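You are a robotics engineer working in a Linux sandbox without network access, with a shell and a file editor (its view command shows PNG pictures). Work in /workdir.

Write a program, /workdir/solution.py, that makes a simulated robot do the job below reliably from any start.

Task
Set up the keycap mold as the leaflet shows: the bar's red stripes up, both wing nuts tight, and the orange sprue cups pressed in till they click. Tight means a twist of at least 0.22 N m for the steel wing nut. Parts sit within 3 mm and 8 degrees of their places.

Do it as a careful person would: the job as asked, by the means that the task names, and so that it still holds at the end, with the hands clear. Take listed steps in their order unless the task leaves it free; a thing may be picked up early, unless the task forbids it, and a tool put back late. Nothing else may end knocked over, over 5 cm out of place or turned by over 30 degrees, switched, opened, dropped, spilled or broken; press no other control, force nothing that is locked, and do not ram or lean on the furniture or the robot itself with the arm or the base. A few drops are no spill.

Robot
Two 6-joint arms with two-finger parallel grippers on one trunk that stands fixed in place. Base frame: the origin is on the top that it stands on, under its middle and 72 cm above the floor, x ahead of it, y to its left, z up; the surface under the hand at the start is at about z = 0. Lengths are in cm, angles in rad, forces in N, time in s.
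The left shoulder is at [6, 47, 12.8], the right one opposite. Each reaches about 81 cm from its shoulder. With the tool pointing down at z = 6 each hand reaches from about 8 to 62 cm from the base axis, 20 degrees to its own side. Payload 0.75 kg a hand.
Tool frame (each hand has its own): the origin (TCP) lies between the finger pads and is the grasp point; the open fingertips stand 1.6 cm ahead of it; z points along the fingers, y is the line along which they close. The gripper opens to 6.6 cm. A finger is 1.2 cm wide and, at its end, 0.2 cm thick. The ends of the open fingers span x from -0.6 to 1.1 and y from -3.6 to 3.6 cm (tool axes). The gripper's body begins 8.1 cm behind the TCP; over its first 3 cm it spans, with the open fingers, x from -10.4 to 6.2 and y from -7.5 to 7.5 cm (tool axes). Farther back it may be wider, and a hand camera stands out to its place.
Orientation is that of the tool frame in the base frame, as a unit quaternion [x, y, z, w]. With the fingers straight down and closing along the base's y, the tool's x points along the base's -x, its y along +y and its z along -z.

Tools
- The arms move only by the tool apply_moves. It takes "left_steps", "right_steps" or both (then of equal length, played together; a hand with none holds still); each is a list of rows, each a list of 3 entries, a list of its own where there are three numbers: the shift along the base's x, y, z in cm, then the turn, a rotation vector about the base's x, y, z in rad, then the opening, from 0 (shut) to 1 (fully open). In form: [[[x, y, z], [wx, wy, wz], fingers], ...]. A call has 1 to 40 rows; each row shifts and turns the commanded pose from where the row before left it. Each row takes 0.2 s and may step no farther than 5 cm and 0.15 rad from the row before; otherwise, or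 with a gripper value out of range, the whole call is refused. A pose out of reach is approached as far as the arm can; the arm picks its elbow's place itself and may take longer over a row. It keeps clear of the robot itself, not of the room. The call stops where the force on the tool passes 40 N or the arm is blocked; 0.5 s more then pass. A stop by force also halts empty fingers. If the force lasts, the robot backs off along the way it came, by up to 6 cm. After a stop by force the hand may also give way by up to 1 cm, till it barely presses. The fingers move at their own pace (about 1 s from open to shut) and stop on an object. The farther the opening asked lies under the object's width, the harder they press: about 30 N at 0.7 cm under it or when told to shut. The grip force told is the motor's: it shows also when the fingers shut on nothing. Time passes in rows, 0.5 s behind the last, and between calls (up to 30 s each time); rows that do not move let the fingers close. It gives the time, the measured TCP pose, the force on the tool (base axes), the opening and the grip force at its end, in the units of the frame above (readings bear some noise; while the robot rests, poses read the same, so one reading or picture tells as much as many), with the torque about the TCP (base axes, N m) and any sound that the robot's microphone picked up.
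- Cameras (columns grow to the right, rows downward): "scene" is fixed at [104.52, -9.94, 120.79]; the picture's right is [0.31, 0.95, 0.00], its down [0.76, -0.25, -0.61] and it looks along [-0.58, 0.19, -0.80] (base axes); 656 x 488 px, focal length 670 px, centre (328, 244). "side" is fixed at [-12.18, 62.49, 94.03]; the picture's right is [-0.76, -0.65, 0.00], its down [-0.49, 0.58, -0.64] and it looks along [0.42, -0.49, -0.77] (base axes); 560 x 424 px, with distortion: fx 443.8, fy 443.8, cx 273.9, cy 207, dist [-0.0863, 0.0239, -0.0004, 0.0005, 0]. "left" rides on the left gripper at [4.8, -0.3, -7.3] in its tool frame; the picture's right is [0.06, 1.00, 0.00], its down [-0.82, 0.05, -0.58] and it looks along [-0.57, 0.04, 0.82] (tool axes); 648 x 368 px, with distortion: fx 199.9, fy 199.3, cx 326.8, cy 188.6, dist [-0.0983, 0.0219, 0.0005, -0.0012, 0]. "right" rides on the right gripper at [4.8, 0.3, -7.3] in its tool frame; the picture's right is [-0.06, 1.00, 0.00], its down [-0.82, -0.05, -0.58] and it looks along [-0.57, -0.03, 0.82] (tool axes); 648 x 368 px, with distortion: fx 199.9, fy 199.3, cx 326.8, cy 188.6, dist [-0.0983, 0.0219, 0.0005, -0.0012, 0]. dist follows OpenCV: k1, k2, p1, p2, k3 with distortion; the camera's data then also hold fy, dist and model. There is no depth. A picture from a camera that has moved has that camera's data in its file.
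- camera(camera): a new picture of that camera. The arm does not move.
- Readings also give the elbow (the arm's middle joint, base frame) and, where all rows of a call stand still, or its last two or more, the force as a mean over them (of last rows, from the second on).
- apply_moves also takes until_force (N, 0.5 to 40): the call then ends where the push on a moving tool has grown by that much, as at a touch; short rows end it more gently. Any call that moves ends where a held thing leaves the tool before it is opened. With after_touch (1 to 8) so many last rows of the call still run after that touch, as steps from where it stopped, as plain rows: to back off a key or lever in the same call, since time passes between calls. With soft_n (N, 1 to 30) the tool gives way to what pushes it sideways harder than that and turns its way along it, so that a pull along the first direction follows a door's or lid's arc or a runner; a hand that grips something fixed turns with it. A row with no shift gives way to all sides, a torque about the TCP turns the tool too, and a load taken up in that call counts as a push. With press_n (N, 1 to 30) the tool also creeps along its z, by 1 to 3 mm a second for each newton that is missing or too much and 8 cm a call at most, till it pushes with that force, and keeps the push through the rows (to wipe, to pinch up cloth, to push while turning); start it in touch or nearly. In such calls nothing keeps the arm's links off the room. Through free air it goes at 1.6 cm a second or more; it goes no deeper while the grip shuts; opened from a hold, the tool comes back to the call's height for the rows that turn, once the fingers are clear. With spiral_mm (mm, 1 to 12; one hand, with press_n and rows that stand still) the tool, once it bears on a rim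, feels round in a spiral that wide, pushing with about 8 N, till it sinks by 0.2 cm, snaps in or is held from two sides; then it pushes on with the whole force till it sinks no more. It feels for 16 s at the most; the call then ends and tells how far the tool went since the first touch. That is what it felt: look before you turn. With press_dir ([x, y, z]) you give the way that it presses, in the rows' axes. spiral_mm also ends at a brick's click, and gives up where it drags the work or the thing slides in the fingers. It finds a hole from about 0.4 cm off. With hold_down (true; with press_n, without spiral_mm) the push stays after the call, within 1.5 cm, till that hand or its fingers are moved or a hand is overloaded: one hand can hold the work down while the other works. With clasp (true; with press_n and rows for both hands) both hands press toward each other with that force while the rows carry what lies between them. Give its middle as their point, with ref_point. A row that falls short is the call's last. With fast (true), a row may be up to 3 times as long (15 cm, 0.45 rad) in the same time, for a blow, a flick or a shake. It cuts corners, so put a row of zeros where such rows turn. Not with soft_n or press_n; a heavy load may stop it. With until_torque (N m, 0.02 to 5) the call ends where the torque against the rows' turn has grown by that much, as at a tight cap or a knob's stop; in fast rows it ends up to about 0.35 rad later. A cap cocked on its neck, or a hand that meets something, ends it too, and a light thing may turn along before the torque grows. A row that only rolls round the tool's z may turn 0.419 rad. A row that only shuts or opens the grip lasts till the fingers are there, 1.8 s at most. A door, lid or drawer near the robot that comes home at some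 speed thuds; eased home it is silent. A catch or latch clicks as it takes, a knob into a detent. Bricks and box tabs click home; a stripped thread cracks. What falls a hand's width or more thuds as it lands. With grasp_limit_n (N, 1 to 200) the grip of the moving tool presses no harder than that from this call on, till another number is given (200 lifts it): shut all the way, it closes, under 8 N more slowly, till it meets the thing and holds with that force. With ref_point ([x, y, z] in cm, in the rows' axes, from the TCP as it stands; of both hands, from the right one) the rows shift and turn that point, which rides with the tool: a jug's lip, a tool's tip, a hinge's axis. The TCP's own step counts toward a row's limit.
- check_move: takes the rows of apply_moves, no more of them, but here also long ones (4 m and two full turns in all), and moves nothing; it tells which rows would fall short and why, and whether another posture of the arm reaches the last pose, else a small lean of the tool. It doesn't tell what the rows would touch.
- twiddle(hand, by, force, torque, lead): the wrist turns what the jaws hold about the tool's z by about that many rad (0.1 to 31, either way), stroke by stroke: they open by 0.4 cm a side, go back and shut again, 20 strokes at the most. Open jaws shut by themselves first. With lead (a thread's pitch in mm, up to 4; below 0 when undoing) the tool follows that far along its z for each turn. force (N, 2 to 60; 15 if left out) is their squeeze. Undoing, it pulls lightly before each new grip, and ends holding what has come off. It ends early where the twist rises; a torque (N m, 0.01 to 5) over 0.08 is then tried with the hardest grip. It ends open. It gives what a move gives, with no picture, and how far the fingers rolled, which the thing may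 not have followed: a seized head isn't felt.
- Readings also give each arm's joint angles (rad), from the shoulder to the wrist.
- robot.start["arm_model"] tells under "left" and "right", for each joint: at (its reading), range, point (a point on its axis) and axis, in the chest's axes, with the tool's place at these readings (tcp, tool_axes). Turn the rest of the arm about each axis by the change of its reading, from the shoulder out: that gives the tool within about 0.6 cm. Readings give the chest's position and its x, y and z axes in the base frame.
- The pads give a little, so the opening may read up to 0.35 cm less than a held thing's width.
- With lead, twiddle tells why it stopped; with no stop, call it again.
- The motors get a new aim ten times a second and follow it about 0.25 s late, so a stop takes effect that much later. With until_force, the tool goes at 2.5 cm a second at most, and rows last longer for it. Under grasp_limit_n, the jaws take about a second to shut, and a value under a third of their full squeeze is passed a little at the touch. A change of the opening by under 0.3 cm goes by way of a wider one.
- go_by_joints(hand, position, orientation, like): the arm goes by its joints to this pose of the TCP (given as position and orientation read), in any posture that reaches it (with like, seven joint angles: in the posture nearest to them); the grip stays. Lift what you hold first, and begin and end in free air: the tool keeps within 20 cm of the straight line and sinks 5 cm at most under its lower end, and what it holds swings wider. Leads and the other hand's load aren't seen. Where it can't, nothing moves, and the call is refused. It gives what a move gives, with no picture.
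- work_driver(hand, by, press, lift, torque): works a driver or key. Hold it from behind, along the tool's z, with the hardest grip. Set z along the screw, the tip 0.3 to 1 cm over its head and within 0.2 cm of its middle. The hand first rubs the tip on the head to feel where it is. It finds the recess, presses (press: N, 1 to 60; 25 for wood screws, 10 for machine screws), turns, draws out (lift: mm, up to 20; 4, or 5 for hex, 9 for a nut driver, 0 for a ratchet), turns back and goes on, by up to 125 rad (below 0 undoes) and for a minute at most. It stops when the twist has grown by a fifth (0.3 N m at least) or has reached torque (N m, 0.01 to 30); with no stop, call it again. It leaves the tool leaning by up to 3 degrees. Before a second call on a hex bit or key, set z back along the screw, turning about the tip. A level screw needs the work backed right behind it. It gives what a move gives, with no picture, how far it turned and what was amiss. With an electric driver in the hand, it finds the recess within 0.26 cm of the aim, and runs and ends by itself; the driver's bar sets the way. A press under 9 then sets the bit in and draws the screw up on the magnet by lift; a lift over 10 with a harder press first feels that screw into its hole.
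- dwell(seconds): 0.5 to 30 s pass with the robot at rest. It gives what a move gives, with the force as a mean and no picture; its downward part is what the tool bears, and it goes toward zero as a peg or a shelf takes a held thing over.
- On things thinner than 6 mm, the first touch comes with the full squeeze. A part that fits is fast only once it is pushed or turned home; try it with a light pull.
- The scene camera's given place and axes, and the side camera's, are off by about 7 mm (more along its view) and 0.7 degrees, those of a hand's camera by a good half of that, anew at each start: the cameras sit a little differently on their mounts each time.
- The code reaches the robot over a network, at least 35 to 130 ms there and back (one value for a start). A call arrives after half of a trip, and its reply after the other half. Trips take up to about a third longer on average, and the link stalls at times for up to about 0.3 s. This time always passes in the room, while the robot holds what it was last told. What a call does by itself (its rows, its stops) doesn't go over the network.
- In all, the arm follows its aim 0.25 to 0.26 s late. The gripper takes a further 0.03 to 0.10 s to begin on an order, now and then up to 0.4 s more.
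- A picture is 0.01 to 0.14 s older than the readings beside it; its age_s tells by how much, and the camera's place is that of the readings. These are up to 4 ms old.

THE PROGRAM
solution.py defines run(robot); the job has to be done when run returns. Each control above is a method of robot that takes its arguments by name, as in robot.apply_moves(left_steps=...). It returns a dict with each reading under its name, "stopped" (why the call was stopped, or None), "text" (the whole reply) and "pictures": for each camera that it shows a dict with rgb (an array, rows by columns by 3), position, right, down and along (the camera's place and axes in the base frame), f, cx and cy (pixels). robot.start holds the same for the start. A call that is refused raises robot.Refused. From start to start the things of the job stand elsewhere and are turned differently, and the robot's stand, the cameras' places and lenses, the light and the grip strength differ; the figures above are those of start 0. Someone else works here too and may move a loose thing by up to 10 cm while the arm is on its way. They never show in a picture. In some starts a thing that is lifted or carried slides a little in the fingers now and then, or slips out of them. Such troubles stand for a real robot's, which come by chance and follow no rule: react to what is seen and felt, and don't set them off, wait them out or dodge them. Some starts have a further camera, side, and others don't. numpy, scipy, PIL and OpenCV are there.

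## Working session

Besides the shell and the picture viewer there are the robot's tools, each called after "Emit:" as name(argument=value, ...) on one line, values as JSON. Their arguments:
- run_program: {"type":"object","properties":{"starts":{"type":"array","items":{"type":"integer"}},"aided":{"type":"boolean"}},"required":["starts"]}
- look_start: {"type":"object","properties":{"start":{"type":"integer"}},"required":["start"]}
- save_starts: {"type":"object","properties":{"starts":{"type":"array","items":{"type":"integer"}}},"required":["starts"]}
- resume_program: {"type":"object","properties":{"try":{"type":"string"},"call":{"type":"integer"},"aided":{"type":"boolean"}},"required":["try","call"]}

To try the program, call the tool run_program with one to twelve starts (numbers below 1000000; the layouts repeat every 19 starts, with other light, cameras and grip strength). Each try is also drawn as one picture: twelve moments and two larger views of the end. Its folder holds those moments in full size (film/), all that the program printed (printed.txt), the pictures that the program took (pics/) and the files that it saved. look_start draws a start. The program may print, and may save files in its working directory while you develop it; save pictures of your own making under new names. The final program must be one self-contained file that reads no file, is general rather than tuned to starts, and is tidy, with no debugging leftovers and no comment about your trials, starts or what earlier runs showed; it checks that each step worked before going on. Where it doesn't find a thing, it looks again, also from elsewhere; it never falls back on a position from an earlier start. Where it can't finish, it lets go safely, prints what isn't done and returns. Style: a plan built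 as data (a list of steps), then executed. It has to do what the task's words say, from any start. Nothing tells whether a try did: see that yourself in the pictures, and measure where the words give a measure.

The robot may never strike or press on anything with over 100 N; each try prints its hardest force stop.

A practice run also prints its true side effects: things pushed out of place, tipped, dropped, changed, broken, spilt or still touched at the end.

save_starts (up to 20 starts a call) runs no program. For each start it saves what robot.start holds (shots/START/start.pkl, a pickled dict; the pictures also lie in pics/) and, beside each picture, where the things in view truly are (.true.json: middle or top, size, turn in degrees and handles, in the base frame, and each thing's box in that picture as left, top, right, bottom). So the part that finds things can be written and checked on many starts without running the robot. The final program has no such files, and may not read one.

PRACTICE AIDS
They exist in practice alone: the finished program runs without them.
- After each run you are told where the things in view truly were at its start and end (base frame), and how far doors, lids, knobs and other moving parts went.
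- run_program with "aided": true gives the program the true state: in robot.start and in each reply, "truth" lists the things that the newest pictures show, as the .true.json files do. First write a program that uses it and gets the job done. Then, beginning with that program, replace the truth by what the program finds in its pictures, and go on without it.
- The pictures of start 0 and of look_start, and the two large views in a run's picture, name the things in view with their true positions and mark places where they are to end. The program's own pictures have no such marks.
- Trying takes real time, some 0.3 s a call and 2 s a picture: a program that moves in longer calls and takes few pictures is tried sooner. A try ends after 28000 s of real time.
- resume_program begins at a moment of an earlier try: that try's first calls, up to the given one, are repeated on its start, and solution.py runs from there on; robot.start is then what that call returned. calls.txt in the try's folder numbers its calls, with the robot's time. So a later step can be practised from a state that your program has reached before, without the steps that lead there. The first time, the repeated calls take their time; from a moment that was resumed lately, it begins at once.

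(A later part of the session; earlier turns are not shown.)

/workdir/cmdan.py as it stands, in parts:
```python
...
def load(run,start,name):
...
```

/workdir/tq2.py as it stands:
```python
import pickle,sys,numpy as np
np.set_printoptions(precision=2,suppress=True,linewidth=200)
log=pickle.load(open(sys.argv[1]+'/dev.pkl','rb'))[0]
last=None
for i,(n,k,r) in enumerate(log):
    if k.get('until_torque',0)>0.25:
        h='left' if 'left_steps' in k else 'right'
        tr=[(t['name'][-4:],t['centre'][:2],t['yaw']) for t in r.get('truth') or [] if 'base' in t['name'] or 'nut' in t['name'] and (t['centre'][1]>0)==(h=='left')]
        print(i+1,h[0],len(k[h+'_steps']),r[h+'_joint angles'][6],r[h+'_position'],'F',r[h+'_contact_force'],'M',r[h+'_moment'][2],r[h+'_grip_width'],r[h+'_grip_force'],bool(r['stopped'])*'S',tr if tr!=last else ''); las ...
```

```bash
cd /workdir && for r in 017 018 019 020 021 022 023 024 025; do echo "# $r"; grep -v '^ *\[\|miss\|>>' runs/${r}_start36/printed.txt | cut -c1-900 | head -14; done
```

```text
# 017

NUT right [([27.2, 12.7, 7.6], -136.0, 0), ([27.2, -9.7, 7.6], 180.0, 0)]
@0.53 0.06 (-6.0, 7.6) [([27.1, 1.4, 5.7], -90.0, 0)] 
@1.04 0.07 (176.0, 7.5) [([27.1, 1.4, 5.7], -90.0, 0)] 
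@1.56 0.03 (0.0, 7.5) [([27.1, 1.4, 5.7], -90.0, 0)] 
@2.08 0.04 (173.0, 7.4) [([27.1, 1.4, 5.7], -90.0, 0)] 
@2.59 0.03 (-9.0, 7.4) [([27.1, 1.4, 5.7], -90.0, 0)] 
@3.09 0.07 (175.0, 7.3) [([27.1, 1.4, 5.7], -90.0, 0)] 
@3.61 0.06 (-5.0, 7.3) [([27.1, 1.4, 5.7], -90.0, 0)] 
@4.12 0.06 (173.0, 7.2) [([27.1, 1.4, 5.7], -90.0, 0)] 
@4.63 0.06 (-7.0, 7.2) [([27.1, 1.4, 5.7], -90.0, 0)] 
@5.00 0.07 (-134.0, 7.1) [([27.1, 1.4, 5.7], -90.0, 0)] 
@5.08 0.13 (-162.0, 7.1) [([27.1, 1.4, 5.7], -90.0, 0)] 
@5.14 0.08 (174.0, 7.1) [([27.1, 1.4, 5.7], -90.0, 0)] 
# 018

NUT left [([27.2, 12.7, 7.6], -136.0, 0), ([27.2, -9.7, 7.6], 180.0, 0)]
@5.12 0.03 (-120.0, 7.2) [([27.1, 1.4, 5.7], -90.0, 0)] 
@5.31 0.09 (177.0, 7.1) [([27.1, 1.4, 5.7], -90.0, 0)] 
@5.39 0.04 (126.0, 7.1) [([27.1, 1.4, 5.7], -90.0, 0)] 
@5.47 0.1 (122.0, 7.1) [([27.1, 1.4, 5.7], -90.0, 0)] 
@5.55 0.06 (92.0, 7.1) [([27.1, 1.4, 5.7], -90.0, 0)] 
@5.63 0.06 (63.0, 7.1) [([27.1, 1.4, 5.7], -90.0, 0)] 
@5.66 0.02 (56.0, 7.1) [([27.1, 1.4, 5.7], -90.0, 0)] 
@5.73 0.08 (27.0, 7.1) [([27.1, 1.4, 5.7], -90.0, 0)] 
@5.81 0.04 (-1.0, 7.1) [([27.1, 1.4, 5.7], -90.0, 0)] 
@5.89 0.03 (-27.0, 7.1) [([27.1, 1.4, 5.7], -90.0, 0)] 
@5.97 0.04 (-54.0, 7.1) [([27.1, 1.4, 5.7], -90.0, 0)] 
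@6.05 0.07 (-82.0, 7.1) [([27.1, 1.4, 5.7], -90.0, 0)] 
# 019

NUT left (-136, 7.6) | | | | | | | | | | end 5.60 (68, 7.1) [([27.1, 1.4, 5.7], -90.0, 0)] set() call 72

NUT right (180, 7.6) | | | | | | | | | | end 5.31 (108, 7.1) [([27.1, 1.4, 5.7], -90.0, 0)] set() call 149

NUT right (108, 7.1) -5:9 | -5:3 -18:6 -34:6 end 5.74 (-34, 7.0) [([27.1, 1.4, 5.7], -90.0, 0)] set() call 169

NUT left (68, 7.1) 68:2 55:6 39:6 22:4 5:8 -11:6 -29:7 -46:7 -63:9 -80:9 -98:8 -115:8 -121:9 | -129:3 -143:7 -156:5 -171:10 175:12 159:22 143:41 f141:40 f140:42 f139:44 f137:47 f136:49 f135:50 f134:52 end 6.46 (133, 7.0) [([27.1, 1.4, 5.7], -90.0, 0)] set() call 208

NUT right (-34, 7.0) -34:1 -54:7 -61:19 -77:26 -94:25 -111:30 -127:36 -145:41 f-146:42 f-147:43 f-149:47 f-150:43 f-152:45 f-153:44 f-154:46 f-156:45 f-157:43 f-159:48 end 6.11 (-159, 7.0) [([27.1, 1.4, 5.7], -90.0, 0)] set() call 236

NUT left (133, 7.0) 133:3 133:26S f133:31 f133:62 end 6.49 (133, 7.0) [([27.1, 1.4, 5.7], -90.0, 0)] set() call 250
real 643
# 020

NUT left (68, 7.1) 68:0 56:6 40:6 23:8 5:6 -12:10 -29:8 -47:2 -63:6 -81:2 -98:6 -113:6 -120:6 | -120:5 -135:7 -150:4 -165:4 -179:7 164:7 147:14 131:21 115:41 f113:43 end 6.52 (113, 7.0) [([27.1, 1.4, 5.7], -90.0, 0)] set() call 37

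NUT right (108, 7.1) 108:4 98:11 82:12 65:15 48:17 31:18 14:17 -3:20 | -3:1 -12:17 -29:23 -46:24 -62:28 -79:32 -96:38 -113:44 -130:50 -147:54 f-148:55 f-149:56 f-151:55 f-152:57 f-153:59 f-155:55 f-156:59 f-158:59 f-159:64 end 6.10 (-159, 7.0) [([27.1, 1.4, 5.7], -90.0, 0)] set() call 80

NUT left (113, 7.0) 113:0 113:20S f113:43 f113:61 end 6.55 (113, 7.0) [([27.1, 1.4, 5.7], -90.0, 0)] set() call 94
real 315
# 021

NUT right (-159, 7.0) -159:2 -160:16S f-161:30 f-161:45 f-162:47 f-163:47 f-164:49 f-166:45 f-167:52 f-169:49 f-170:52 f-171:53 f-173:54 f-174:52 f-176:55 f-177:51 f-178:48 f-180:54 f179:56 f178:55 f176:55 f174:56 f173:56 f172:60 f170:55 f170:60 f167:54 f166:61 f165:60 f164:63 f162:57 f161:61 f160:62 f158:67 f156:59 f155:62 f154:64 f152:66 f151:64 f149:64 f148:66 f146:67 f145:64 f144:64 f142:67 f141:68 f139:67 end 6.31 (139, 7.0) [([27.1, 1.4, 5.7], -90.0, 0)] set() call 57
real 143
# 022

NUT left (68, 7.1) | | 58:7 44:5 end 6.70 (43, 7.0) [([27.1, 1.4, 5.8], -90.0, 1)] set() call 24

NUT right (180, 7.6) | | | | | | | | | -1:5 -11:19 -27:21 -45:21 -60:19 -77:22 -94:26 -112:25 -129:24 -145:23 -163:28 -179:31 | -179:4 173:28 156:30 139:35 122:34 104:34 87:37 70:37 52:35 35:42 18:42 1:44 | 0:1 -2:8S f-9:-3 f-9:3 f-9:-2 f-9:6 f-9:3 f-9:0 f-19:3 f-19:2 f-19:0 f-19:3 f-19:7 f-19:7 f-19:9 f-28:3 f-28:2 f-28:4 f-28:3 f-28:5 f-28:12 f-28:21 end 5.72 (-28, 7.1) [([27.1, 1.4, 5.7], -90.0, 0)] set() call 155
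real 434
# 023

NUT right (-28, 7.1) -28:5 -30:14S f-38:-4 f-38:-2 f-38:2 f-38:2 f-38:7 f-38:8 f-46:2 f-46:-2 f-46:5 f-46:3 f-46:3 f-46:12 f-46:26 f-46:35 f-46:47 f-48:51 f-49:51 f-50:48 f-52:43 f-53:54 f-54:53 f-56:53 f-57:56 f-59:51 f-60:55 f-62:51 f-63:53 f-64:52 f-66:56 f-67:56 end 5.85 (-67, 7.0) [([27.1, 1.4, 5.7], -90.0, 0)] set() call 39
real 77
# 024

NUT left (68, 7.1) | end 6.30 (-179, 7.0) [([27.1, 1.4, 5.7], -90.0, 0)] set() call 16

NUT right (108, 7.1) -5:8 | -5:2 -17:6 -34:3 -51:2 -67:10 -88:6 -102:9 -118:15 -135:17 -152:20 -169:23 177:27 | 177:11 169:28 152:37 135:43 118:51 101:52 84:59 67:64 56:151 f56:98 f56:136 end 6.54 (56, 7.0) [([26.8, 1.5, 5.7], -92.0, 0)] set() call 63
real 211
# 025

NUT right (108, 7.1) | end 5.85 (-79, 7.0) [([27.1, 1.4, 5.7], -90.0, 0)] set() call 15

NUT left (68, 7.1) -48:9 -65:10 -82:5 -103:4 -117:7 | -117:1 -125:7 -141:5 -157:11 -175:13 169:20 153:41 136:61 120:89 104:110 f103:114 f102:112 f101:120 end 6.57 (100, 7.0) [([27.2, 1.4, 5.7], -90.0, 0)] set() call 50
real 153
```

```bash
cd /workdir && for r in 017 018; do echo "# $r"; grep '^@\|NUT\|end' runs/${r}_start36/printed.txt | sed 's/\[(\[27.[0-9], 1.[0-9], //; s/\], -90.0,//; s/)\]//; s/\.0,/,/' | tr '\n' ' ' | cut -c1-3500; echo; done; python3 tq2.py runs/016_start36 | cut -c1-150;  python3 tq2.py runs/016_start33 | cut -c1-150; tail -12 runs/016_start36/printed.txt | cut -c1-300; ls runs/016_start36 | grep -v 'ov_\|job_'
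```

```text
# 017
NUT right [([27.2, 12.7, 7.6], -136, 0), ([27.2, -9.7, 7.6], 180.0, 0 @0.53 0.06 (-6, 7.6) 5.7 0  @1.04 0.07 (176, 7.5) 5.7 0  @1.56 0.03 (0, 7.5) 5.7 0  @2.08 0.04 (173, 7.4) 5.7 0  @2.59 0.03 (-9, 7.4) 5.7 0  @3.09 0.07 (175, 7.3) 5.7 0  @3.61 0.06 (-5, 7.3) 5.7 0  @4.12 0.06 (173, 7.2) 5.7 0  @4.63 0.06 (-7, 7.2) 5.7 0  @5.00 0.07 (-134, 7.1) 5.7 0  @5.08 0.13 (-162, 7.1) 5.7 0  @5.14 0.08 (174, 7.1) 5.7 0  @5.17 0.07 (168, 7.1) 5.7 0  @5.25 0.05 (136, 7.1) 5.7 0  @5.33 0.0 (107, 7.1) 5.7 0  @5.41 0.04 (82, 7.1) 5.7 0  @5.49 0.1 (53, 7.1) 5.7 0  @5.57 0.07 (23, 7.1) 5.7 0  @5.65 0.04 (-7, 7.1) 5.7 0  @5.68 0.09 (-18, 7.1) 5.7 0  @5.76 0.02 (-47, 7.0) 5.7 0  @5.84 0.08 (-70, 7.0) 5.7 0  @5.92 0.06 (-99, 7.0) 5.7 0  @6.00 0.05 (-128, 7.0) 5.7 0  @6.08 0.07 (-156, 7.0) 5.8 1  @6.16 0.05 (175, 7.0) 5.8 1  @6.19 0.05 (164, 7.0) 5.8 1  @6.27 0.07 (139, 7.0) 5.8 1  @6.34 0.06 (109, 7.0) 5.8 1  @6.43 0.06 (82, 7.0) 5.8 1  @6.50 0.09 (53, 7.0) 5.8 1  @6.58 0.05 (25, 7.0) 5.9 2  @6.66 0.12 (-3, 7.0) 6.0 2  @6.69 0.12 (-11, 7.0) 6.0 2  @6.77 0.08 (-39, 6.9) 6.0 2  @6.85 -0.01 (-72, 6.9) 6.0 2  

# 018
NUT left [([27.2, 12.7, 7.6], -136, 0), ([27.2, -9.7, 7.6], 180.0, 0 @5.12 0.03 (-120, 7.2) 5.7 0  @5.31 0.09 (177, 7.1) 5.7 0  @5.39 0.04 (126, 7.1) 5.7 0  @5.47 0.1 (122, 7.1) 5.7 0  @5.55 0.06 (92, 7.1) 5.7 0  @5.63 0.06 (63, 7.1) 5.7 0  @5.66 0.02 (56, 7.1) 5.7 0  @5.73 0.08 (27, 7.1) 5.7 0  @5.81 0.04 (-1, 7.1) 5.7 0  @5.89 0.03 (-27, 7.1) 5.7 0  @5.97 0.04 (-54, 7.1) 5.7 0  @6.05 0.07 (-82, 7.1) 5.7 0  @6.13 0.08 (-111, 7.1) 5.7 0  @6.15 0.05 (-118, 7.1) 5.7 0  @6.18 0.0 (-138, 7.0) 5.7 0  @6.26 0.06 (-151, 7.0) 5.7 0  @6.34 0.1 (-178, 7.0) 5.7 0  NUT right [([27.2, 12.7, 7.0], -178, 0), ([27.2, -9.7, 7.6], 180.0, 0 @5.11 0.05 (175, 7.1) 5.7 0  @5.31 0.05 (108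, 7.1) 5.7 0  @5.39 0.03 (80, 7.1) 5.7 0  @5.47 0.08 (51, 7.1) 5.7 0  @5.55 0.06 (23, 7.1) 5.7 0  @5.63 0.09 (-5, 7.1) 5.7 0  @5.67 0.05 (-13, 7.1) 5.7 0  @5.75 0.05 (-43, 7.0) 5.7 0  @5.83 0.07 (-69, 7.0) 5.7 0  @5.91 0.09 (-98, 7.0) 5.7 0  @5.99 0.15 (-127, 7.0) 5.7 0  @6.07 0.23 (-155, 7.0) 5.7 0  @6.14 0.26 (-180, 7.0) 5.7 0  @6.17 0.04 (165, 7.0) 5.7 0  @6.23 0.02 (156, 7.0) 5.7 0 STOP NUT left [([27.2, 12.7, 7.0], -178, 0), ([27.2, -9.7, 7.0], 145.0, 0 @6.36 0.23 (-179, 7.0) 5.7 0 STOP 

339 r 11 1.895 [27.23, -10.2, 8.66] F [-0.3, -1.1, 0.4] M 0.07 2.24 0.6  [(' nut', [27.2, -9.7], 173.0), ('base', [27.2, 1.5], -90.0)]
346 r 29 1.899 [27.3, -10.22, 8.61] F [-1.4, -1.4, 0.0] M 0.09 2.19 1.1  [(' nut', [27.2, -9.7], -6.0), ('base', [27.2, 1.5], -90.0)]
355 r 28 1.58 [27.12, -10.24, 8.57] F [0.7, 0.7, -0.5] M 0.1 2.24 1.7 S [(' nut', [27.2, -9.7], -165.0), ('base', [27.2, 1.5], -90.0)]
356 r 1 1.592 [27.12, -10.24, 8.57] F [-0.5, 0.3, 0.0] M 0.18 2.27 2.1  [(' nut', [27.2, -9.7], -166.0), ('base', [27.2, 1.5], -90.0)]
357 r 1 1.614 [27.11, -10.24, 8.57] F [-0.5, -0.2, -0.6] M 0.29 2.3 3.9  
358 r 1 1.634 [27.11, -10.25, 8.57] F [-1.3, -0.2, 0.1] M 0.35 2.32 4.2  [(' nut', [27.2, -9.7], -167.0), ('base', [27.2, 1.5], -90.0)]
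359 r 1 1.66 [27.11, -10.25, 8.57] F [-0.9, -2.0, 0.0] M 0.37 2.32 5.0  [(' nut', [27.2, -9.7], -168.0), ('base', [27.2, 1.5], -90.0)]
360 r 1 1.686 [27.11, -10.25, 8.57] F [0.0, -0.3, 0.4] M 0.39 2.32 4.9  [(' nut', [27.2, -9.7], -169.0), ('base', [27.2, 1.5], -90.0)]
361 r 1 1.71 [27.1, -10.25, 8.57] F [-0.3, -0.1, -0.3] M 0.4 2.35 5.1  [(' nut', [27.2, -9.7], -171.0), ('base', [27.2, 1.5], -90.0)]
371 l 35 -1.89 [27.0, 12.78, 8.75] F [-2.4, 2.8, 2.5] M 0.16 2.27 2.8  [(' nut', [27.2, 12.7], 64.0), ('base', [27.2, 1.5], -90.0)]
378 l 30 -1.876 [27.04, 12.83, 8.52] F [-2.9, 2.4, 4.6] M 0.31 2.32 5.1  [(' nut', [27.2, 12.7], -117.0), ('base', [27.2, 1.5], -90.0)]
385 l 29 1.014 [27.31, 12.64, 8.59] F [-0.1, -2.1, -2.7] M 0.4 1.86 20.4 S [(' nut', [27.2, 12.7], -136.0), ('base', [27.2, 1.5], -90.0)]
386 l 1 0.993 [27.27, 12.61, 8.57] F [-0.9, 0.0, 0.9] M 0.1 2.19 1.6  [(' nut', [27.2, 12.7], -135.0), ('base', [27.2, 1.5], -90.0)]
387 l 1 0.969 [27.26, 12.61, 8.56] F [-0.6, -1.0, 2.1] M 0.17 2.24 2.1  
388 l 1 0.951 [27.26, 12.61, 8.56] F [-0.9, -1.4, 1.8] M 0.32 2.27 3.1  
389 l 1 0.93 [27.26, 12.61, 8.56] F [-0.6, -1.3, 1.1] M 0.44 2.32 5.1  [(' nut', [27.2, 12.7], -136.0), ('base', [27.2, 1.5], -90.0)]
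390 l 1 0.909 [27.28, 12.61, 8.56] F [0.0, -1.8, 1.8] M 0.74 2.4 11.2  
339 r 9 1.909 [27.33, -9.56, 8.41] F [0.9, -1.2, 0.4] M 0.06 2.21 0.9  [(' nut', [27.2, -9.7], 178.0), ('base', [27.2, 1.5], -90.0)]
344 r 28 1.895 [27.18, -9.59, 8.47] F [-0.5, 0.8, -1.8] M 0.08 2.18 1.3  [(' nut', [27.2, -9.7], -1.0), ('base', [27.2, 1.5], -90.0)]
351 r 28 1.691 [27.26, -9.63, 8.62] F [0.0, -0.7, -0.4] M 0.01 2.18 0.0 S [(' nut', [27.2, -9.7], -165.0), ('base', [27.2, 1.5], -90.0)]
352 r 1 1.702 [27.28, -9.62, 8.63] F [-0.2, 0.0, -0.4] M 0.05 2.21 0.2  
353 r 1 1.73 [27.28, -9.61, 8.63] F [-0.2, -0.6, 0.5] M 0.32 2.21 0.8  
354 r 1 1.745 [27.27, -9.62, 8.63] F [0.1, -0.1, -1.8] M 0.32 2.23 2.2  
355 r 1 1.77 [27.26, -9.62, 8.63] F [-0.4, -0.3, 3.5] M 0.34 2.26 2.3  [(' nut', [27.2, -9.7], -166.0), ('base', [27.2, 1.5], -90.0)]
356 r 1 1.789 [27.26, -9.62, 8.63] F [2.1, 0.3, -0.4] M 0.42 2.26 3.0  [(' nut', [27.2, -9.7], -167.0), ('base', [27.2, 1.5], -90.0)]
357 r 1 1.819 [27.25, -9.62, 8.63] F [-0.6, 0.1, 1.1] M 0.37 2.26 2.1  [(' nut', [27.2, -9.7], -169.0), ('base', [27.2, 1.5], -90.0)]
358 r 1 1.838 [27.25, -9.63, 8.63] F [0.7, -1.6, -1.5] M 0.41 2.28 2.3  [(' nut', [27.2, -9.7], -170.0), ('base', [27.2, 1.5], -90.0)]
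359 r 1 1.868 [27.24, -9.63, 8.63] F [0.4, -1.5, 2.8] M 0.42 2.28 3.1  [(' nut', [27.2, -9.7], -171.0), ('base', [27.2, 1.5], -90.0)]
360 r 1 1.89 [27.24, -9.63, 8.63] F [-0.8, -0.7, 3.6] M 0.47 2.28 3.2  [(' nut', [27.2, -9.7], -173.0), ('base', [27.2, 1.5], -90.0)]
372 l 33 -1.888 [27.24, 13.19, 8.71] F [-1.0, 1.5, 0.3] M 0.2 2.26 2.7  [(' nut', [27.2, 12.7], 65.0), ('base', [27.2, 1.5], -90.0)]
379 l 29 -1.89 [27.29, 13.22, 8.48] F [-2.3, 1.3, -0.2] M 0.28 2.3 5.1  [(' nut', [27.2, 12.7], -117.0), ('base', [27.2, 1.5], -90.0)]
386 l 29 0.909 [27.73, 13.17, 8.56] F [1.1, -0.6, -1.0] M 0.08 2.28 4.6 S [(' nut', [27.2, 12.7], -136.0), ('base', [27.2, 1.5], -90.0)]
387 l 1 0.902 [27.73, 13.17, 8.57] F [-0.4, -0.3, 0.2] M 0.23 2.28 3.8  
388 l 1 0.881 [27.72, 13.17, 8.57] F [0.3, -0.3, -0.4] M 0.5 2.28 4.3  
389 l 1 0.871 [27.72, 13.17, 8.57] F [-0.5, -1.4, -0.3] M 0.72 2.28 4.3  
   miss [-0.06  0.07  0.05] [-0.2  0.1 -0.1]
   [449 t587] look r base:100 bar:90 spcu1:87 spcu2:78 spcu3:86 winu1:62 winu2:66
   miss [0.02 0.04 0.09] [-0.4 -0.   0. ]
   [451 t589] look r base:100 bar:97 spcu1:93 spcu2:76 spcu3:90 winu1:78 winu2:63
   down [-0.047  0.014  0.076  0.006  0.006 -0.   ] [-0.4, -1.9, 0.4]
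   >> 452 apply_moves {'heard': 'snap'}
   press 0.2 [-3.7, -6.0, 3.2] [-0.018  0.042 -0.026  0.009  0.006 -0.   ]
   [455 t593] look r base:100 bar:90 spcu1:78 spcu2:82 spcu3:76 winu1:78 winu2:64
   left [-0.057  0.035 -0.011  0.003 -0.007 -0.   ] -0.01
== STEP bring the hands clear call 455
The mold is set up.
                                                                                                                                                                                                                                                                                                            
calls.txt
dev.pkl
film
film.png
pics
printed.txt
solution.py
start.pkl
```

```bash
cd /workdir && cat ed.py && python3 - <<'E'
import pickle,glob
for run in sorted(glob.glob('runs/0*_start*')):
    try: log=pickle.load(open(run+'/dev.pkl','rb'))[0]
    except Exception: continue
    if not isinstance(log,list): continue
    first={};last={};k0=None
    for n,k,r in log:
        for t in r.get('truth') or []:
            if 'nut' in t['name'] and 'centre' in t:
                s=t['centre'][1]>2
                k0=t
                if k.get('until_torque') is None and 7.5<t['centre'][2]<7.75 and s not in last: first[s]=(t['yaw'],t['centre'])
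                if k.get('until_torque') and 6.8<t['centre'][2]<7.75 and (('left_steps' in k)==s) or s in last: last[s]=(t['yaw'],t['centre'])
    if last: print(run[5:],first,last)
print(k0)
E
```

```text
def sub(p,*pairs):
    s=open(p).read()
    for a,b in pairs:
        assert s.count(a)==1,(p,a,s.count(a)); s=s.replace(a,b)
    open(p,'w').write(s)
def cut(p,a,b,new):
    s=open(p).read(); i=s.index(a); j=s.index(b,i) if b else len(s)
    open(p,'w').write(s[:i]+new+s[j:])
007_start0 {True: (48.0, [27.2, 12.7, 7.6])} {True: (-90.0, [38.2, 31.5, 1.9])}
008_start0 {False: (-179.0, [27.2, -9.7, 7.6]), True: (-135.0, [27.2, 12.7, 7.6])} {False: (-79.0, [27.3, -9.5, 8.7]), True: (-32.0, [27.2, 12.4, 6.8])}
008_start4 {False: (179.0, [27.2, -9.7, 7.6]), True: (-136.0, [27.2, 12.7, 7.6])} {False: (149.0, [27.2, -9.7, 7.6]), True: (-167.0, [27.3, 12.7, 6.9])}
008_start6 {False: (-179.0, [27.2, -9.7, 7.6])} {False: (148.0, [27.2, -9.7, 7.6])}
009_start1 {False: (179.0, [27.2, -9.7, 7.6]), True: (-137.0, [27.2, 12.6, 7.6])} {False: (178.0, [26.7, -9.7, 7.0]), True: (-126.0, [27.1, 12.7, 7.1])}
009_start10 {False: (179.0, [27.2, -9.7, 7.6]), True: (-137.0, [27.2, 12.7, 7.6])} {False: (178.0, [27.1, -9.6, 7.0]), True: (-134.0, [27.2, 12.8, 7.1])}
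009_start3 {False: (-180.0, [27.2, -9.7, 7.6]), True: (-136.0, [27.2, 12.7, 7.6])} {False: (-179.0, [26.9, -9.7, 7.0]), True: (-132.0, [27.2, 12.7, 7.1])}
009_start5 {False: (179.0, [27.2, -9.7, 7.6]), True: (-137.0, [27.2, 12.6, 7.6])} {False: (180.0, [26.7, -9.7, 7.0]), True: (-133.0, [27.2, 12.7, 7.1])}
009_start6 {False: (179.0, [27.2, -9.7, 7.6]), True: (-136.0, [27.2, 12.7, 7.6])} {False: (176.0, [27.2, -9.7, 7.0]), True: (-127.0, [27.3, 12.7, 7.1])}
009_start7 {False: (180.0, [27.2, -9.7, 7.6]), True: (-135.0, [27.2, 12.7, 7.6])} {False: (178.0, [27.0, -9.7, 7.0]), True: (-135.0, [27.3, 12.7, 7.1])}
011_start3 {False: (-180.0, [27.2, -9.7, 7.6]), True: (-135.0, [27.2, 12.7, 7.6])} {True: (-76.0, [27.2, 12.7, 7.2]), False: (-174.0, [27.2, -9.7, 7.0])}
012_start3 {False: (-180.0, [27.2, -9.7, 7.6]), True: (-135.0, [27.2, 12.7, 7.6])} {True: (-135.0, [27.2, 12.7, 7.1]), False: (177.0, [27.2, -9.7, 7.0])}
013_start14 {False: (180.0, [27.2, -9.7, 7.6]), True: (-135.0, [27.2, 12.7, 7.6])} {True: (-135.0, [27.2, 12.7, 7.1]), False: (-179.0, [27.2, -9.7, 7.0])}
013_start15 {False: (180.0, [27.2, -9.7, 7.6]), True: (-135.0, [27.2, 12.7, 7.6])} {True: (-136.0, [27.3, 12.7, 7.1]), False: (-166.0, [27.0, -9.7, 7.0])}
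013_start16 {False: (180.0, [27.2, -9.7, 7.6]), True: (-135.0, [27.2, 12.7, 7.6])} {True: (-135.0, [27.2, 12.7, 7.1]), False: (-173.0, [27.2, -9.7, 7.0])}
013_start18 {False: (-180.0, [27.2, -9.7, 7.6]), True: (-135.0, [27.2, 12.7, 7.6])} {True: (-135.0, [27.2, 12.7, 7.1]), False: (-177.0, [27.2, -9.7, 7.0])}
013_start8 {False: (179.0, [27.2, -9.7, 7.6]), True: (-136.0, [27.2, 12.7, 7.6])} {True: (-136.0, [27.2, 12.7, 7.1]), False: (-171.0, [27.2, -9.7, 7.0])}
014_start11 {False: (180.0, [27.2, -9.7, 7.6]), True: (-135.0, [27.2, 12.7, 7.6])} {True: (-135.0, [27.2, 12.7, 7.1]), False: (-179.0, [27.2, -9.7, 7.0])}
014_start12 {False: (-177.0, [27.2, -9.7, 7.6]), True: (-135.0, [27.2, 12.7, 7.6])} {True: (-135.0, [27.2, 12.7, 7.1]), False: (-172.0, [27.2, -9.7, 7.0])}
014_start13 {False: (180.0, [27.2, -9.7, 7.6]), True: (-135.0, [27.2, 12.7, 7.6])} {True: (-136.0, [27.4, 12.8, 7.1]), False: (-171.0, [26.8, -9.6, 7.0])}
014_start17 {False: (179.0, [27.2, -9.7, 7.6]), True: (-135.0, [27.2, 12.7, 7.6])} {True: (-135.0, [27.2, 12.7, 7.1]), False: (-174.0, [27.2, -9.7, 7.0])}
014_start20 {False: (178.0, [27.2, -9.7, 7.6]), True: (-135.0, [27.2, 12.7, 7.6])} {True: (-135.0, [27.2, 12.7, 7.1]), False: (-176.0, [27.2, -9.7, 7.0])}
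014_start21 {False: (180.0, [27.2, -9.7, 7.6]), True: (-135.0, [27.2, 12.7, 7.6])} {True: (-135.0, [27.2, 12.7, 7.1]), False: (-171.0, [27.2, -9.7, 7.0])}
014_start22 {False: (180.0, [27.2, -9.7, 7.6]), True: (-134.0, [27.2, 12.7, 7.6])} {True: (-134.0, [27.2, 12.7, 7.1]), False: (-166.0, [27.2, -9.7, 7.0])}
014_start23 {False: (135.0, [27.2, -9.7, 7.6]), True: (-136.0, [27.2, 12.7, 7.6])} {True: (-136.0, [27.2, 12.7, 7.1]), False: (148.0, [27.2, -9.7, 7.0])}
014_start24 {False: (-180.0, [27.2, -9.7, 7.6]), True: (-135.0, [27.2, 12.7, 7.6])} {True: (-135.0, [27.2, 12.7, 7.1]), False: (-175.0, [27.2, -9.7, 7.0])}
014_start25 {False: (-179.0, [27.2, -9.7, 7.6]), True: (-135.0, [27.2, 12.7, 7.6])} {True: (-135.0, [27.2, 12.7, 7.1]), False: (-171.0, [27.2, -9.7, 7.0])}
014_start26 {False: (180.0, [27.2, -9.7, 7.6]), True: (-135.0, [27.2, 12.7, 7.6])} {True: (-135.0, [27.2, 12.7, 7.1]), False: (-171.0, [27.2, -9.7, 7.0])}
014_start9 {False: (-180.0, [27.2, -9.7, 7.6]), True: (-136.0, [27.2, 12.7, 7.6])} {True: (-136.0, [27.2, 12.7, 7.1]), False: (-176.0, [27.2, -9.7, 7.0])}
016_start28 {False: (180.0, [27.2, -9.7, 7.6]), True: (-135.0, [27.2, 12.7, 7.6])} {True: (-135.0, [27.3, 12.7, 7.1]), False: (-170.0, [27.2, -9.7, 7.0])}
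016_start33 {False: (-180.0, [27.2, -9.7, 7.6]), True: (-136.0, [27.2, 12.7, 7.6])} {True: (-136.0, [27.2, 12.7, 7.1]), False: (-173.0, [27.2, -9.7, 7.0])}
016_start36 {False: (180.0, [27.2, -9.7, 7.6]), True: (-136.0, [27.2, 12.7, 7.6])} {True: (-135.0, [27.2, 12.7, 7.1]), False: (-171.0, [27.2, -9.7, 7.0])}
017_start36 {True: (-136.0, [27.2, 12.7, 7.7]), False: (180.0, [27.2, -9.7, 7.6])} {False: (-72.0, [27.2, -9.7, 6.9])}
018_start36 {True: (-136.0, [27.2, 12.7, 7.6]), False: (180.0, [27.2, -9.7, 7.6])} {True: (-180.0, [27.2, 12.7, 7.0]), False: (145.0, [27.2, -9.7, 7.0])}
019_start36 {True: (-136.0, [27.2, 12.7, 7.6]), False: (180.0, [27.2, -9.7, 7.6])} {True: (133.0, [27.2, 12.7, 7.0]), False: (-159.0, [27.2, -9.7, 7.0])}
020_start36 {} {True: (113.0, [27.2, 12.7, 7.0]), False: (-159.0, [27.2, -9.7, 7.0])}
021_start36 {} {False: (139.0, [27.1, -9.7, 7.0])}
022_start36 {False: (180.0, [27.2, -9.7, 7.6])} {True: (43.0, [27.2, 12.7, 7.0]), False: (-28.0, [27.1, -9.7, 7.1])}
023_start36 {} {False: (-67.0, [27.1, -9.7, 7.0])}
024_start36 {} {True: (179.0, [27.3, 12.7, 7.1]), False: (56.0, [26.5, -9.7, 7.0])}
025_start36 {} {False: (-79.0, [27.2, -9.7, 7.0]), True: (100.0, [27.2, 12.7, 7.0])}
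{'name': 'steel wing nut', 'centre': [27.2, -9.7, 7.0], 'size': [3.6, 1.6, 1.9], 'yaw': -79.0, 'tilt': 0, 'foot_top_z': [6.1, 8.0]}
```

```bash
cd /workdir && cat > tz2.py <<'E'
import pickle,glob,sys,numpy as np
for run in sys.argv[1:]:
    log=pickle.load(open('runs/'+run+'/dev.pkl','rb'))[0]
    acc={};out=[];lastkey={};go=False
    for n,k,r in log:
        go=go or bool(k.get('until_torque'))
        bar=[t for t in r.get('truth') or [] if 'clamp bar' in t['name']]
        for t in r.get('truth') or []:
            if 'nut' in t['name'] and 6.5<t['centre'][2]<7.8:
                s='RL'[t['centre'][1]>2]
                if s not in acc or not go: acc[s]=[t['yaw'],0.]
                d=(acc[s][0]-t['yaw']+60)%360-60; acc[s]=[t['yaw'],acc[s][1]+d/360]
                key=(t['centre'][2],*t['foot_top_z'])
                if go and key!=lastkey.get(s): out.append('%s%.2f-%.2f:%s'%(s,acc[s][1]-d/360,acc[s][1],'/'.join(map(str,key)))); lastkey[s]=key
                if go and bar and d:
                    key=(bar[0]['centre'][2],*bar[0]['foot_top_z'])
                    if key!=lastkey.get('b'): out.append('[bar@%s%.2f:%s]'%(s,acc[s][1],'/'.join(map(str,key)))); lastkey['b']=key
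    print('##',run,' '.join(out),acc)
E
python3 tz2.py 016_start36 016_start33 014_start23 017_start36 018_start36 024_start36 025_start36 008_start0
```

```text
## 016_start36 L0.00-0.46:7.6/6.7/8.6 [bar@L0.46:5.7/5.3/6.1] R0.00-0.00:7.6/6.7/8.6 L0.46-0.97:7.6/6.6/8.5 L0.97-1.45:7.5/6.6/8.5 L1.45-1.96:7.5/6.5/8.4 L1.96-2.46:7.4/6.5/8.4 L2.46-2.96:7.4/6.4/8.3 L2.96-3.45:7.3/6.4/8.3 L3.45-3.96:7.3/6.3/8.2 L3.96-4.45:7.2/6.3/8.2 L4.46-4.84:7.2/6.2/8.1 R0.00-0.50:7.6/6.6/8.5 R0.50-1.02:7.5/6.6/8.5 R1.02-1.51:7.5/6.5/8.4 R1.51-2.01:7.4/6.5/8.4 R2.02-2.44:7.4/6.4/8.3 R2.44-3.03:7.3/6.4/8.3 R3.03-3.52:7.3/6.3/8.2 R3.52-4.03:7.2/6.3/8.2 R4.03-4.52:7.2/6.2/8.1 R4.52-4.84:7.1/6.2/8.1 R5.02-5.52:7.1/6.1/8.0 R5.52-5.96:7.0/6.1/8.0 [bar@R5.96:5.7/5.3/6.2] L4.84-5.44:7.1/6.2/8.1 L5.45-5.95:7.1/6.1/8.0 [bar@L5.95:5.7/5.3/6.1] {'R': [-171.0, 5.975000000000003], 'L': [-135.0, 5.997222222222223]}
## 016_start33 R0.00-0.00:7.6/6.7/8.6 L0.00-0.45:7.6/6.7/8.6 [bar@L0.45:5.7/5.3/6.1] L0.45-0.95:7.6/6.6/8.5 L0.95-1.44:7.5/6.6/8.5 L1.44-1.96:7.5/6.5/8.4 L1.96-2.45:7.4/6.5/8.4 L2.45-2.94:7.4/6.4/8.3 L2.95-3.45:7.3/6.4/8.3 L3.45-3.94:7.3/6.3/8.2 L3.94-4.49:7.2/6.2/8.1 R0.00-0.50:7.6/6.6/8.5 R0.50-0.99:7.5/6.6/8.5 R0.99-1.49:7.5/6.5/8.4 R1.49-1.99:7.4/6.5/8.4 R1.99-2.51:7.4/6.4/8.3 R2.51-2.99:7.3/6.4/8.3 R3.00-3.50:7.3/6.3/8.2 R3.50-4.00:7.2/6.3/8.2 R4.00-4.49:7.2/6.2/8.1 R4.49-4.83:7.1/6.2/8.1 R5.01-5.50:7.1/6.1/8.0 R5.50-5.96:7.0/6.1/8.0 [bar@R5.96:5.7/5.3/6.2] L4.87-5.44:7.1/6.2/8.1 L5.44-5.95:7.1/6.1/8.0 [bar@L5.95:5.7/5.3/6.1] {'R': [-173.0, 5.980555555555558], 'L': [-136.0, 6.0]}
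## 014_start23 L0.00-0.47:7.6/6.7/8.6 [bar@L0.47:5.7/5.3/6.1] R0.00-0.00:7.6/6.7/8.6 L0.47-0.96:7.6/6.6/8.5 L0.96-1.47:7.5/6.6/8.5 L1.47-1.96:7.5/6.5/8.4 L1.96-2.47:7.4/6.5/8.4 L2.47-2.97:7.4/6.4/8.3 L2.97-3.46:7.3/6.4/8.3 L3.46-3.97:7.3/6.3/8.2 L3.97-4.46:7.2/6.3/8.2 L4.46-4.93:7.2/6.2/8.1 R0.00-0.36:7.6/6.6/8.5 R0.36-0.87:7.5/6.6/8.5 R0.87-1.36:7.5/6.5/8.4 R1.36-1.87:7.4/6.5/8.4 R1.87-2.36:7.4/6.4/8.3 R2.36-2.86:7.3/6.4/8.3 R2.86-3.36:7.3/6.3/8.2 R3.36-3.86:7.2/6.3/8.2 R3.87-4.36:7.2/6.2/8.1 R4.36-4.85:7.1/6.2/8.1 R4.85-5.37:7.1/6.1/8.0 R5.37-5.86:7.0/6.1/8.0 [bar@R5.86:5.7/5.3/6.2] L4.94-5.44:7.1/6.2/8.1 L5.45-5.95:7.1/6.1/8.0 [bar@L5.95:5.7/5.3/6.1] {'R': [148.0, 5.96388888888889], 'L': [-136.0, 6.000000000000001]}
## 017_start36 L0.00-0.00:7.6/6.7/8.6 R0.00-0.52:7.6/6.6/8.5 [bar@R0.52:5.7/5.3/6.1] R0.52-1.01:7.5/6.6/8.5 R1.01-1.50:7.5/6.5/8.4 R1.50-2.02:7.4/6.5/8.4 R2.02-2.52:7.4/6.4/8.3 R2.52-3.01:7.3/6.4/8.3 R3.01-3.51:7.3/6.3/8.2 R3.51-4.02:7.2/6.3/8.2 R4.02-4.52:7.2/6.2/8.1 R4.52-4.87:7.1/6.2/8.1 R5.03-5.12:7.1/6.1/8.0 R5.55-5.63:7.0/6.1/8.0 [bar@R5.86:5.7/5.3/6.2] [bar@R5.93:5.8/5.2/6.3] [bar@R6.01:5.8/5.2/6.4] R6.04-6.11:7.0/6.0/7.9 [bar@R6.43:5.9/5.1/6.7] L0.00-0.00:7.7/6.7/8.7 [bar@R6.51:6.0/5.1/6.8] R6.53-6.61:6.9/6.0/7.9 [bar@R6.61:6.0/5.1/6.9] {'L': [-136.0, 0.0], 'R': [-72.0, 6.699999999999999]}
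## 018_start36 L0.00-0.46:7.6/6.7/8.6 [bar@L0.46:5.7/5.3/6.1] R0.00-0.00:7.6/6.7/8.6 L0.46-0.96:7.6/6.6/8.5 L0.96-1.46:7.5/6.6/8.5 L1.46-1.95:7.5/6.5/8.4 L1.95-2.45:7.4/6.5/8.4 L2.45-2.96:7.4/6.4/8.3 L2.96-3.45:7.3/6.4/8.3 L3.45-3.96:7.3/6.3/8.2 L3.96-4.46:7.2/6.3/8.2 L4.46-4.96:7.2/6.2/8.1 L4.96-5.13:7.1/6.2/8.1 L5.47-5.55:7.1/6.1/8.0 L5.95-6.01:7.0/6.1/8.0 R0.00-0.51:7.6/6.6/8.5 R0.51-1.01:7.5/6.6/8.5 R1.02-1.52:7.5/6.5/8.4 R1.52-2.02:7.4/6.5/8.4 R2.02-2.51:7.4/6.4/8.3 R2.51-3.06:7.3/6.4/8.3 R3.06-3.51:7.3/6.3/8.2 R3.51-4.01:7.2/6.3/8.2 R4.01-4.51:7.2/6.2/8.1 R4.51-5.01:7.1/6.2/8.1 R5.01-5.20:7.1/6.1/8.0 R5.54-5.62:7.0/6.1/8.0 R6.08-6.08:7.0/6.0/8.0 {'L': [-180.0, 6.122222222222223], 'R': [145.0, 6.097222222222225]}
## 024_start36 L0.00-0.53:7.1/6.1/8.0 [bar@L0.53:5.7/5.3/6.1] R0.00-0.00:7.1/6.1/8.0 L0.53-0.68:7.0/6.1/8.0 R0.35-0.39:7.0/6.1/8.0 R0.88-0.93:7.0/6.0/8.0 [bar@R0.93:5.7/5.2/6.1] R0.93-0.97:7.0/6.0/7.9 L0.69-0.69:7.1/6.1/8.0 {'L': [179.0, 0.6916666666666667], 'R': [56.0, 1.1444444444444446]}
## 025_start36 L0.00-0.00:7.1/6.2/8.1 R0.00-0.32:7.1/6.1/8.0 [bar@R0.32:5.7/5.3/6.1] R0.32-0.52:7.0/6.1/8.0 L0.00-0.28:7.1/6.1/8.0 L0.54-0.58:7.0/6.1/8.0 {'L': [100.0, 0.911111111111111], 'R': [-79.0, 0.5194444444444445]}
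## 008_start0 L0.00-0.00:7.6/6.7/8.6 R0.00-0.04:7.6/6.6/8.6 [bar@R0.04:5.7/5.3/6.1] R0.04-0.04:7.6/6.7/8.6 L0.00-0.50:7.6/6.6/8.6 L0.50-0.50:7.6/6.6/8.5 L0.50-0.50:7.6/6.6/8.6 L0.50-0.99:7.5/6.6/8.5 L1.00-1.00:7.6/6.6/8.5 L1.00-1.49:7.5/6.6/8.5 L1.49-1.49:7.5/6.5/8.4 L1.49-1.49:7.5/6.5/8.5 L1.49-1.99:7.5/6.5/8.4 L1.99-2.49:7.4/6.4/8.4 L2.49-2.49:7.4/6.5/8.4 L2.49-2.99:7.4/6.4/8.3 L2.99-3.48:7.3/6.3/8.3 L3.48-3.48:7.3/6.4/8.3 L3.48-3.98:7.3/6.3/8.2 L3.98-4.48:7.2/6.3/8.2 L4.48-4.98:7.2/6.2/8.1 L4.98-5.00:7.1/6.2/8.1 L5.48-5.51:7.1/6.1/8.0 L5.98-6.01:7.0/6.1/8.0 [bar@L6.17:5.7/5.3/6.2] [bar@L6.36:5.8/5.2/6.3] L6.49-6.52:7.0/6.0/7.9 [bar@L6.52:5.8/5.2/6.4] [bar@L6.62:5.8/5.2/6.3] [bar@L6.71:5.8/5.2/6.5] [bar@L6.74:5.9/5.2/6.5] [bar@L6.81:5.9/5.2/6.6] R-0.15--0.18:7.7/6.7/8.6 R-0.28--0.28:7.6/6.7/8.6 [bar@L6.96:5.9/5.1/6.7] L7.00-7.03:6.9/6.0/7.9 R-0.28--0.28:7.6/6.6/8.6 [bar@L7.09:5.9/5.1/6.8] R-0.28--0.28:7.7/6.6/8.7 R-0.28--0.28:7.7/6.7/8.7 [bar@L7.16:6.0/5.1/6.8] R-0.28--0.28:7.7/6.7/8.8 [bar@L7.25:6.0/5.1/6.9] [bar@L7.39:6.0/5.1/7.0] L7.49-7.52:6.9/5.9/7.8 [bar@L7.52:6.1/5.0/7.1] [bar@L7.68:6.1/5.0/7.2] [bar@L7.85:6.1/5.0/7.3] [bar@L7.93:6.2/5.0/7.3] [bar@L7.99:6.2/5.0/7.4] L7.99-8.02:6.8/5.9/7.8 [bar@L8.12:6.2/4.9/7.5] [bar@L8.24:6.2/4.9/7.6] [bar@L8.32:6.3/4.9/7.6] [bar@L8.40:6.3/4.9/7.7] L8.49-8.53:6.8/5.8/7.7 [bar@L8.59:6.3/4.9/7.8] [bar@L8.65:6.3/4.8/7.8] [bar@L8.71:6.4/4.8/7.9] {'R': [-79.0, -0.2777777777777778], 'L': [-32.0, 8.713888888888896]}
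```

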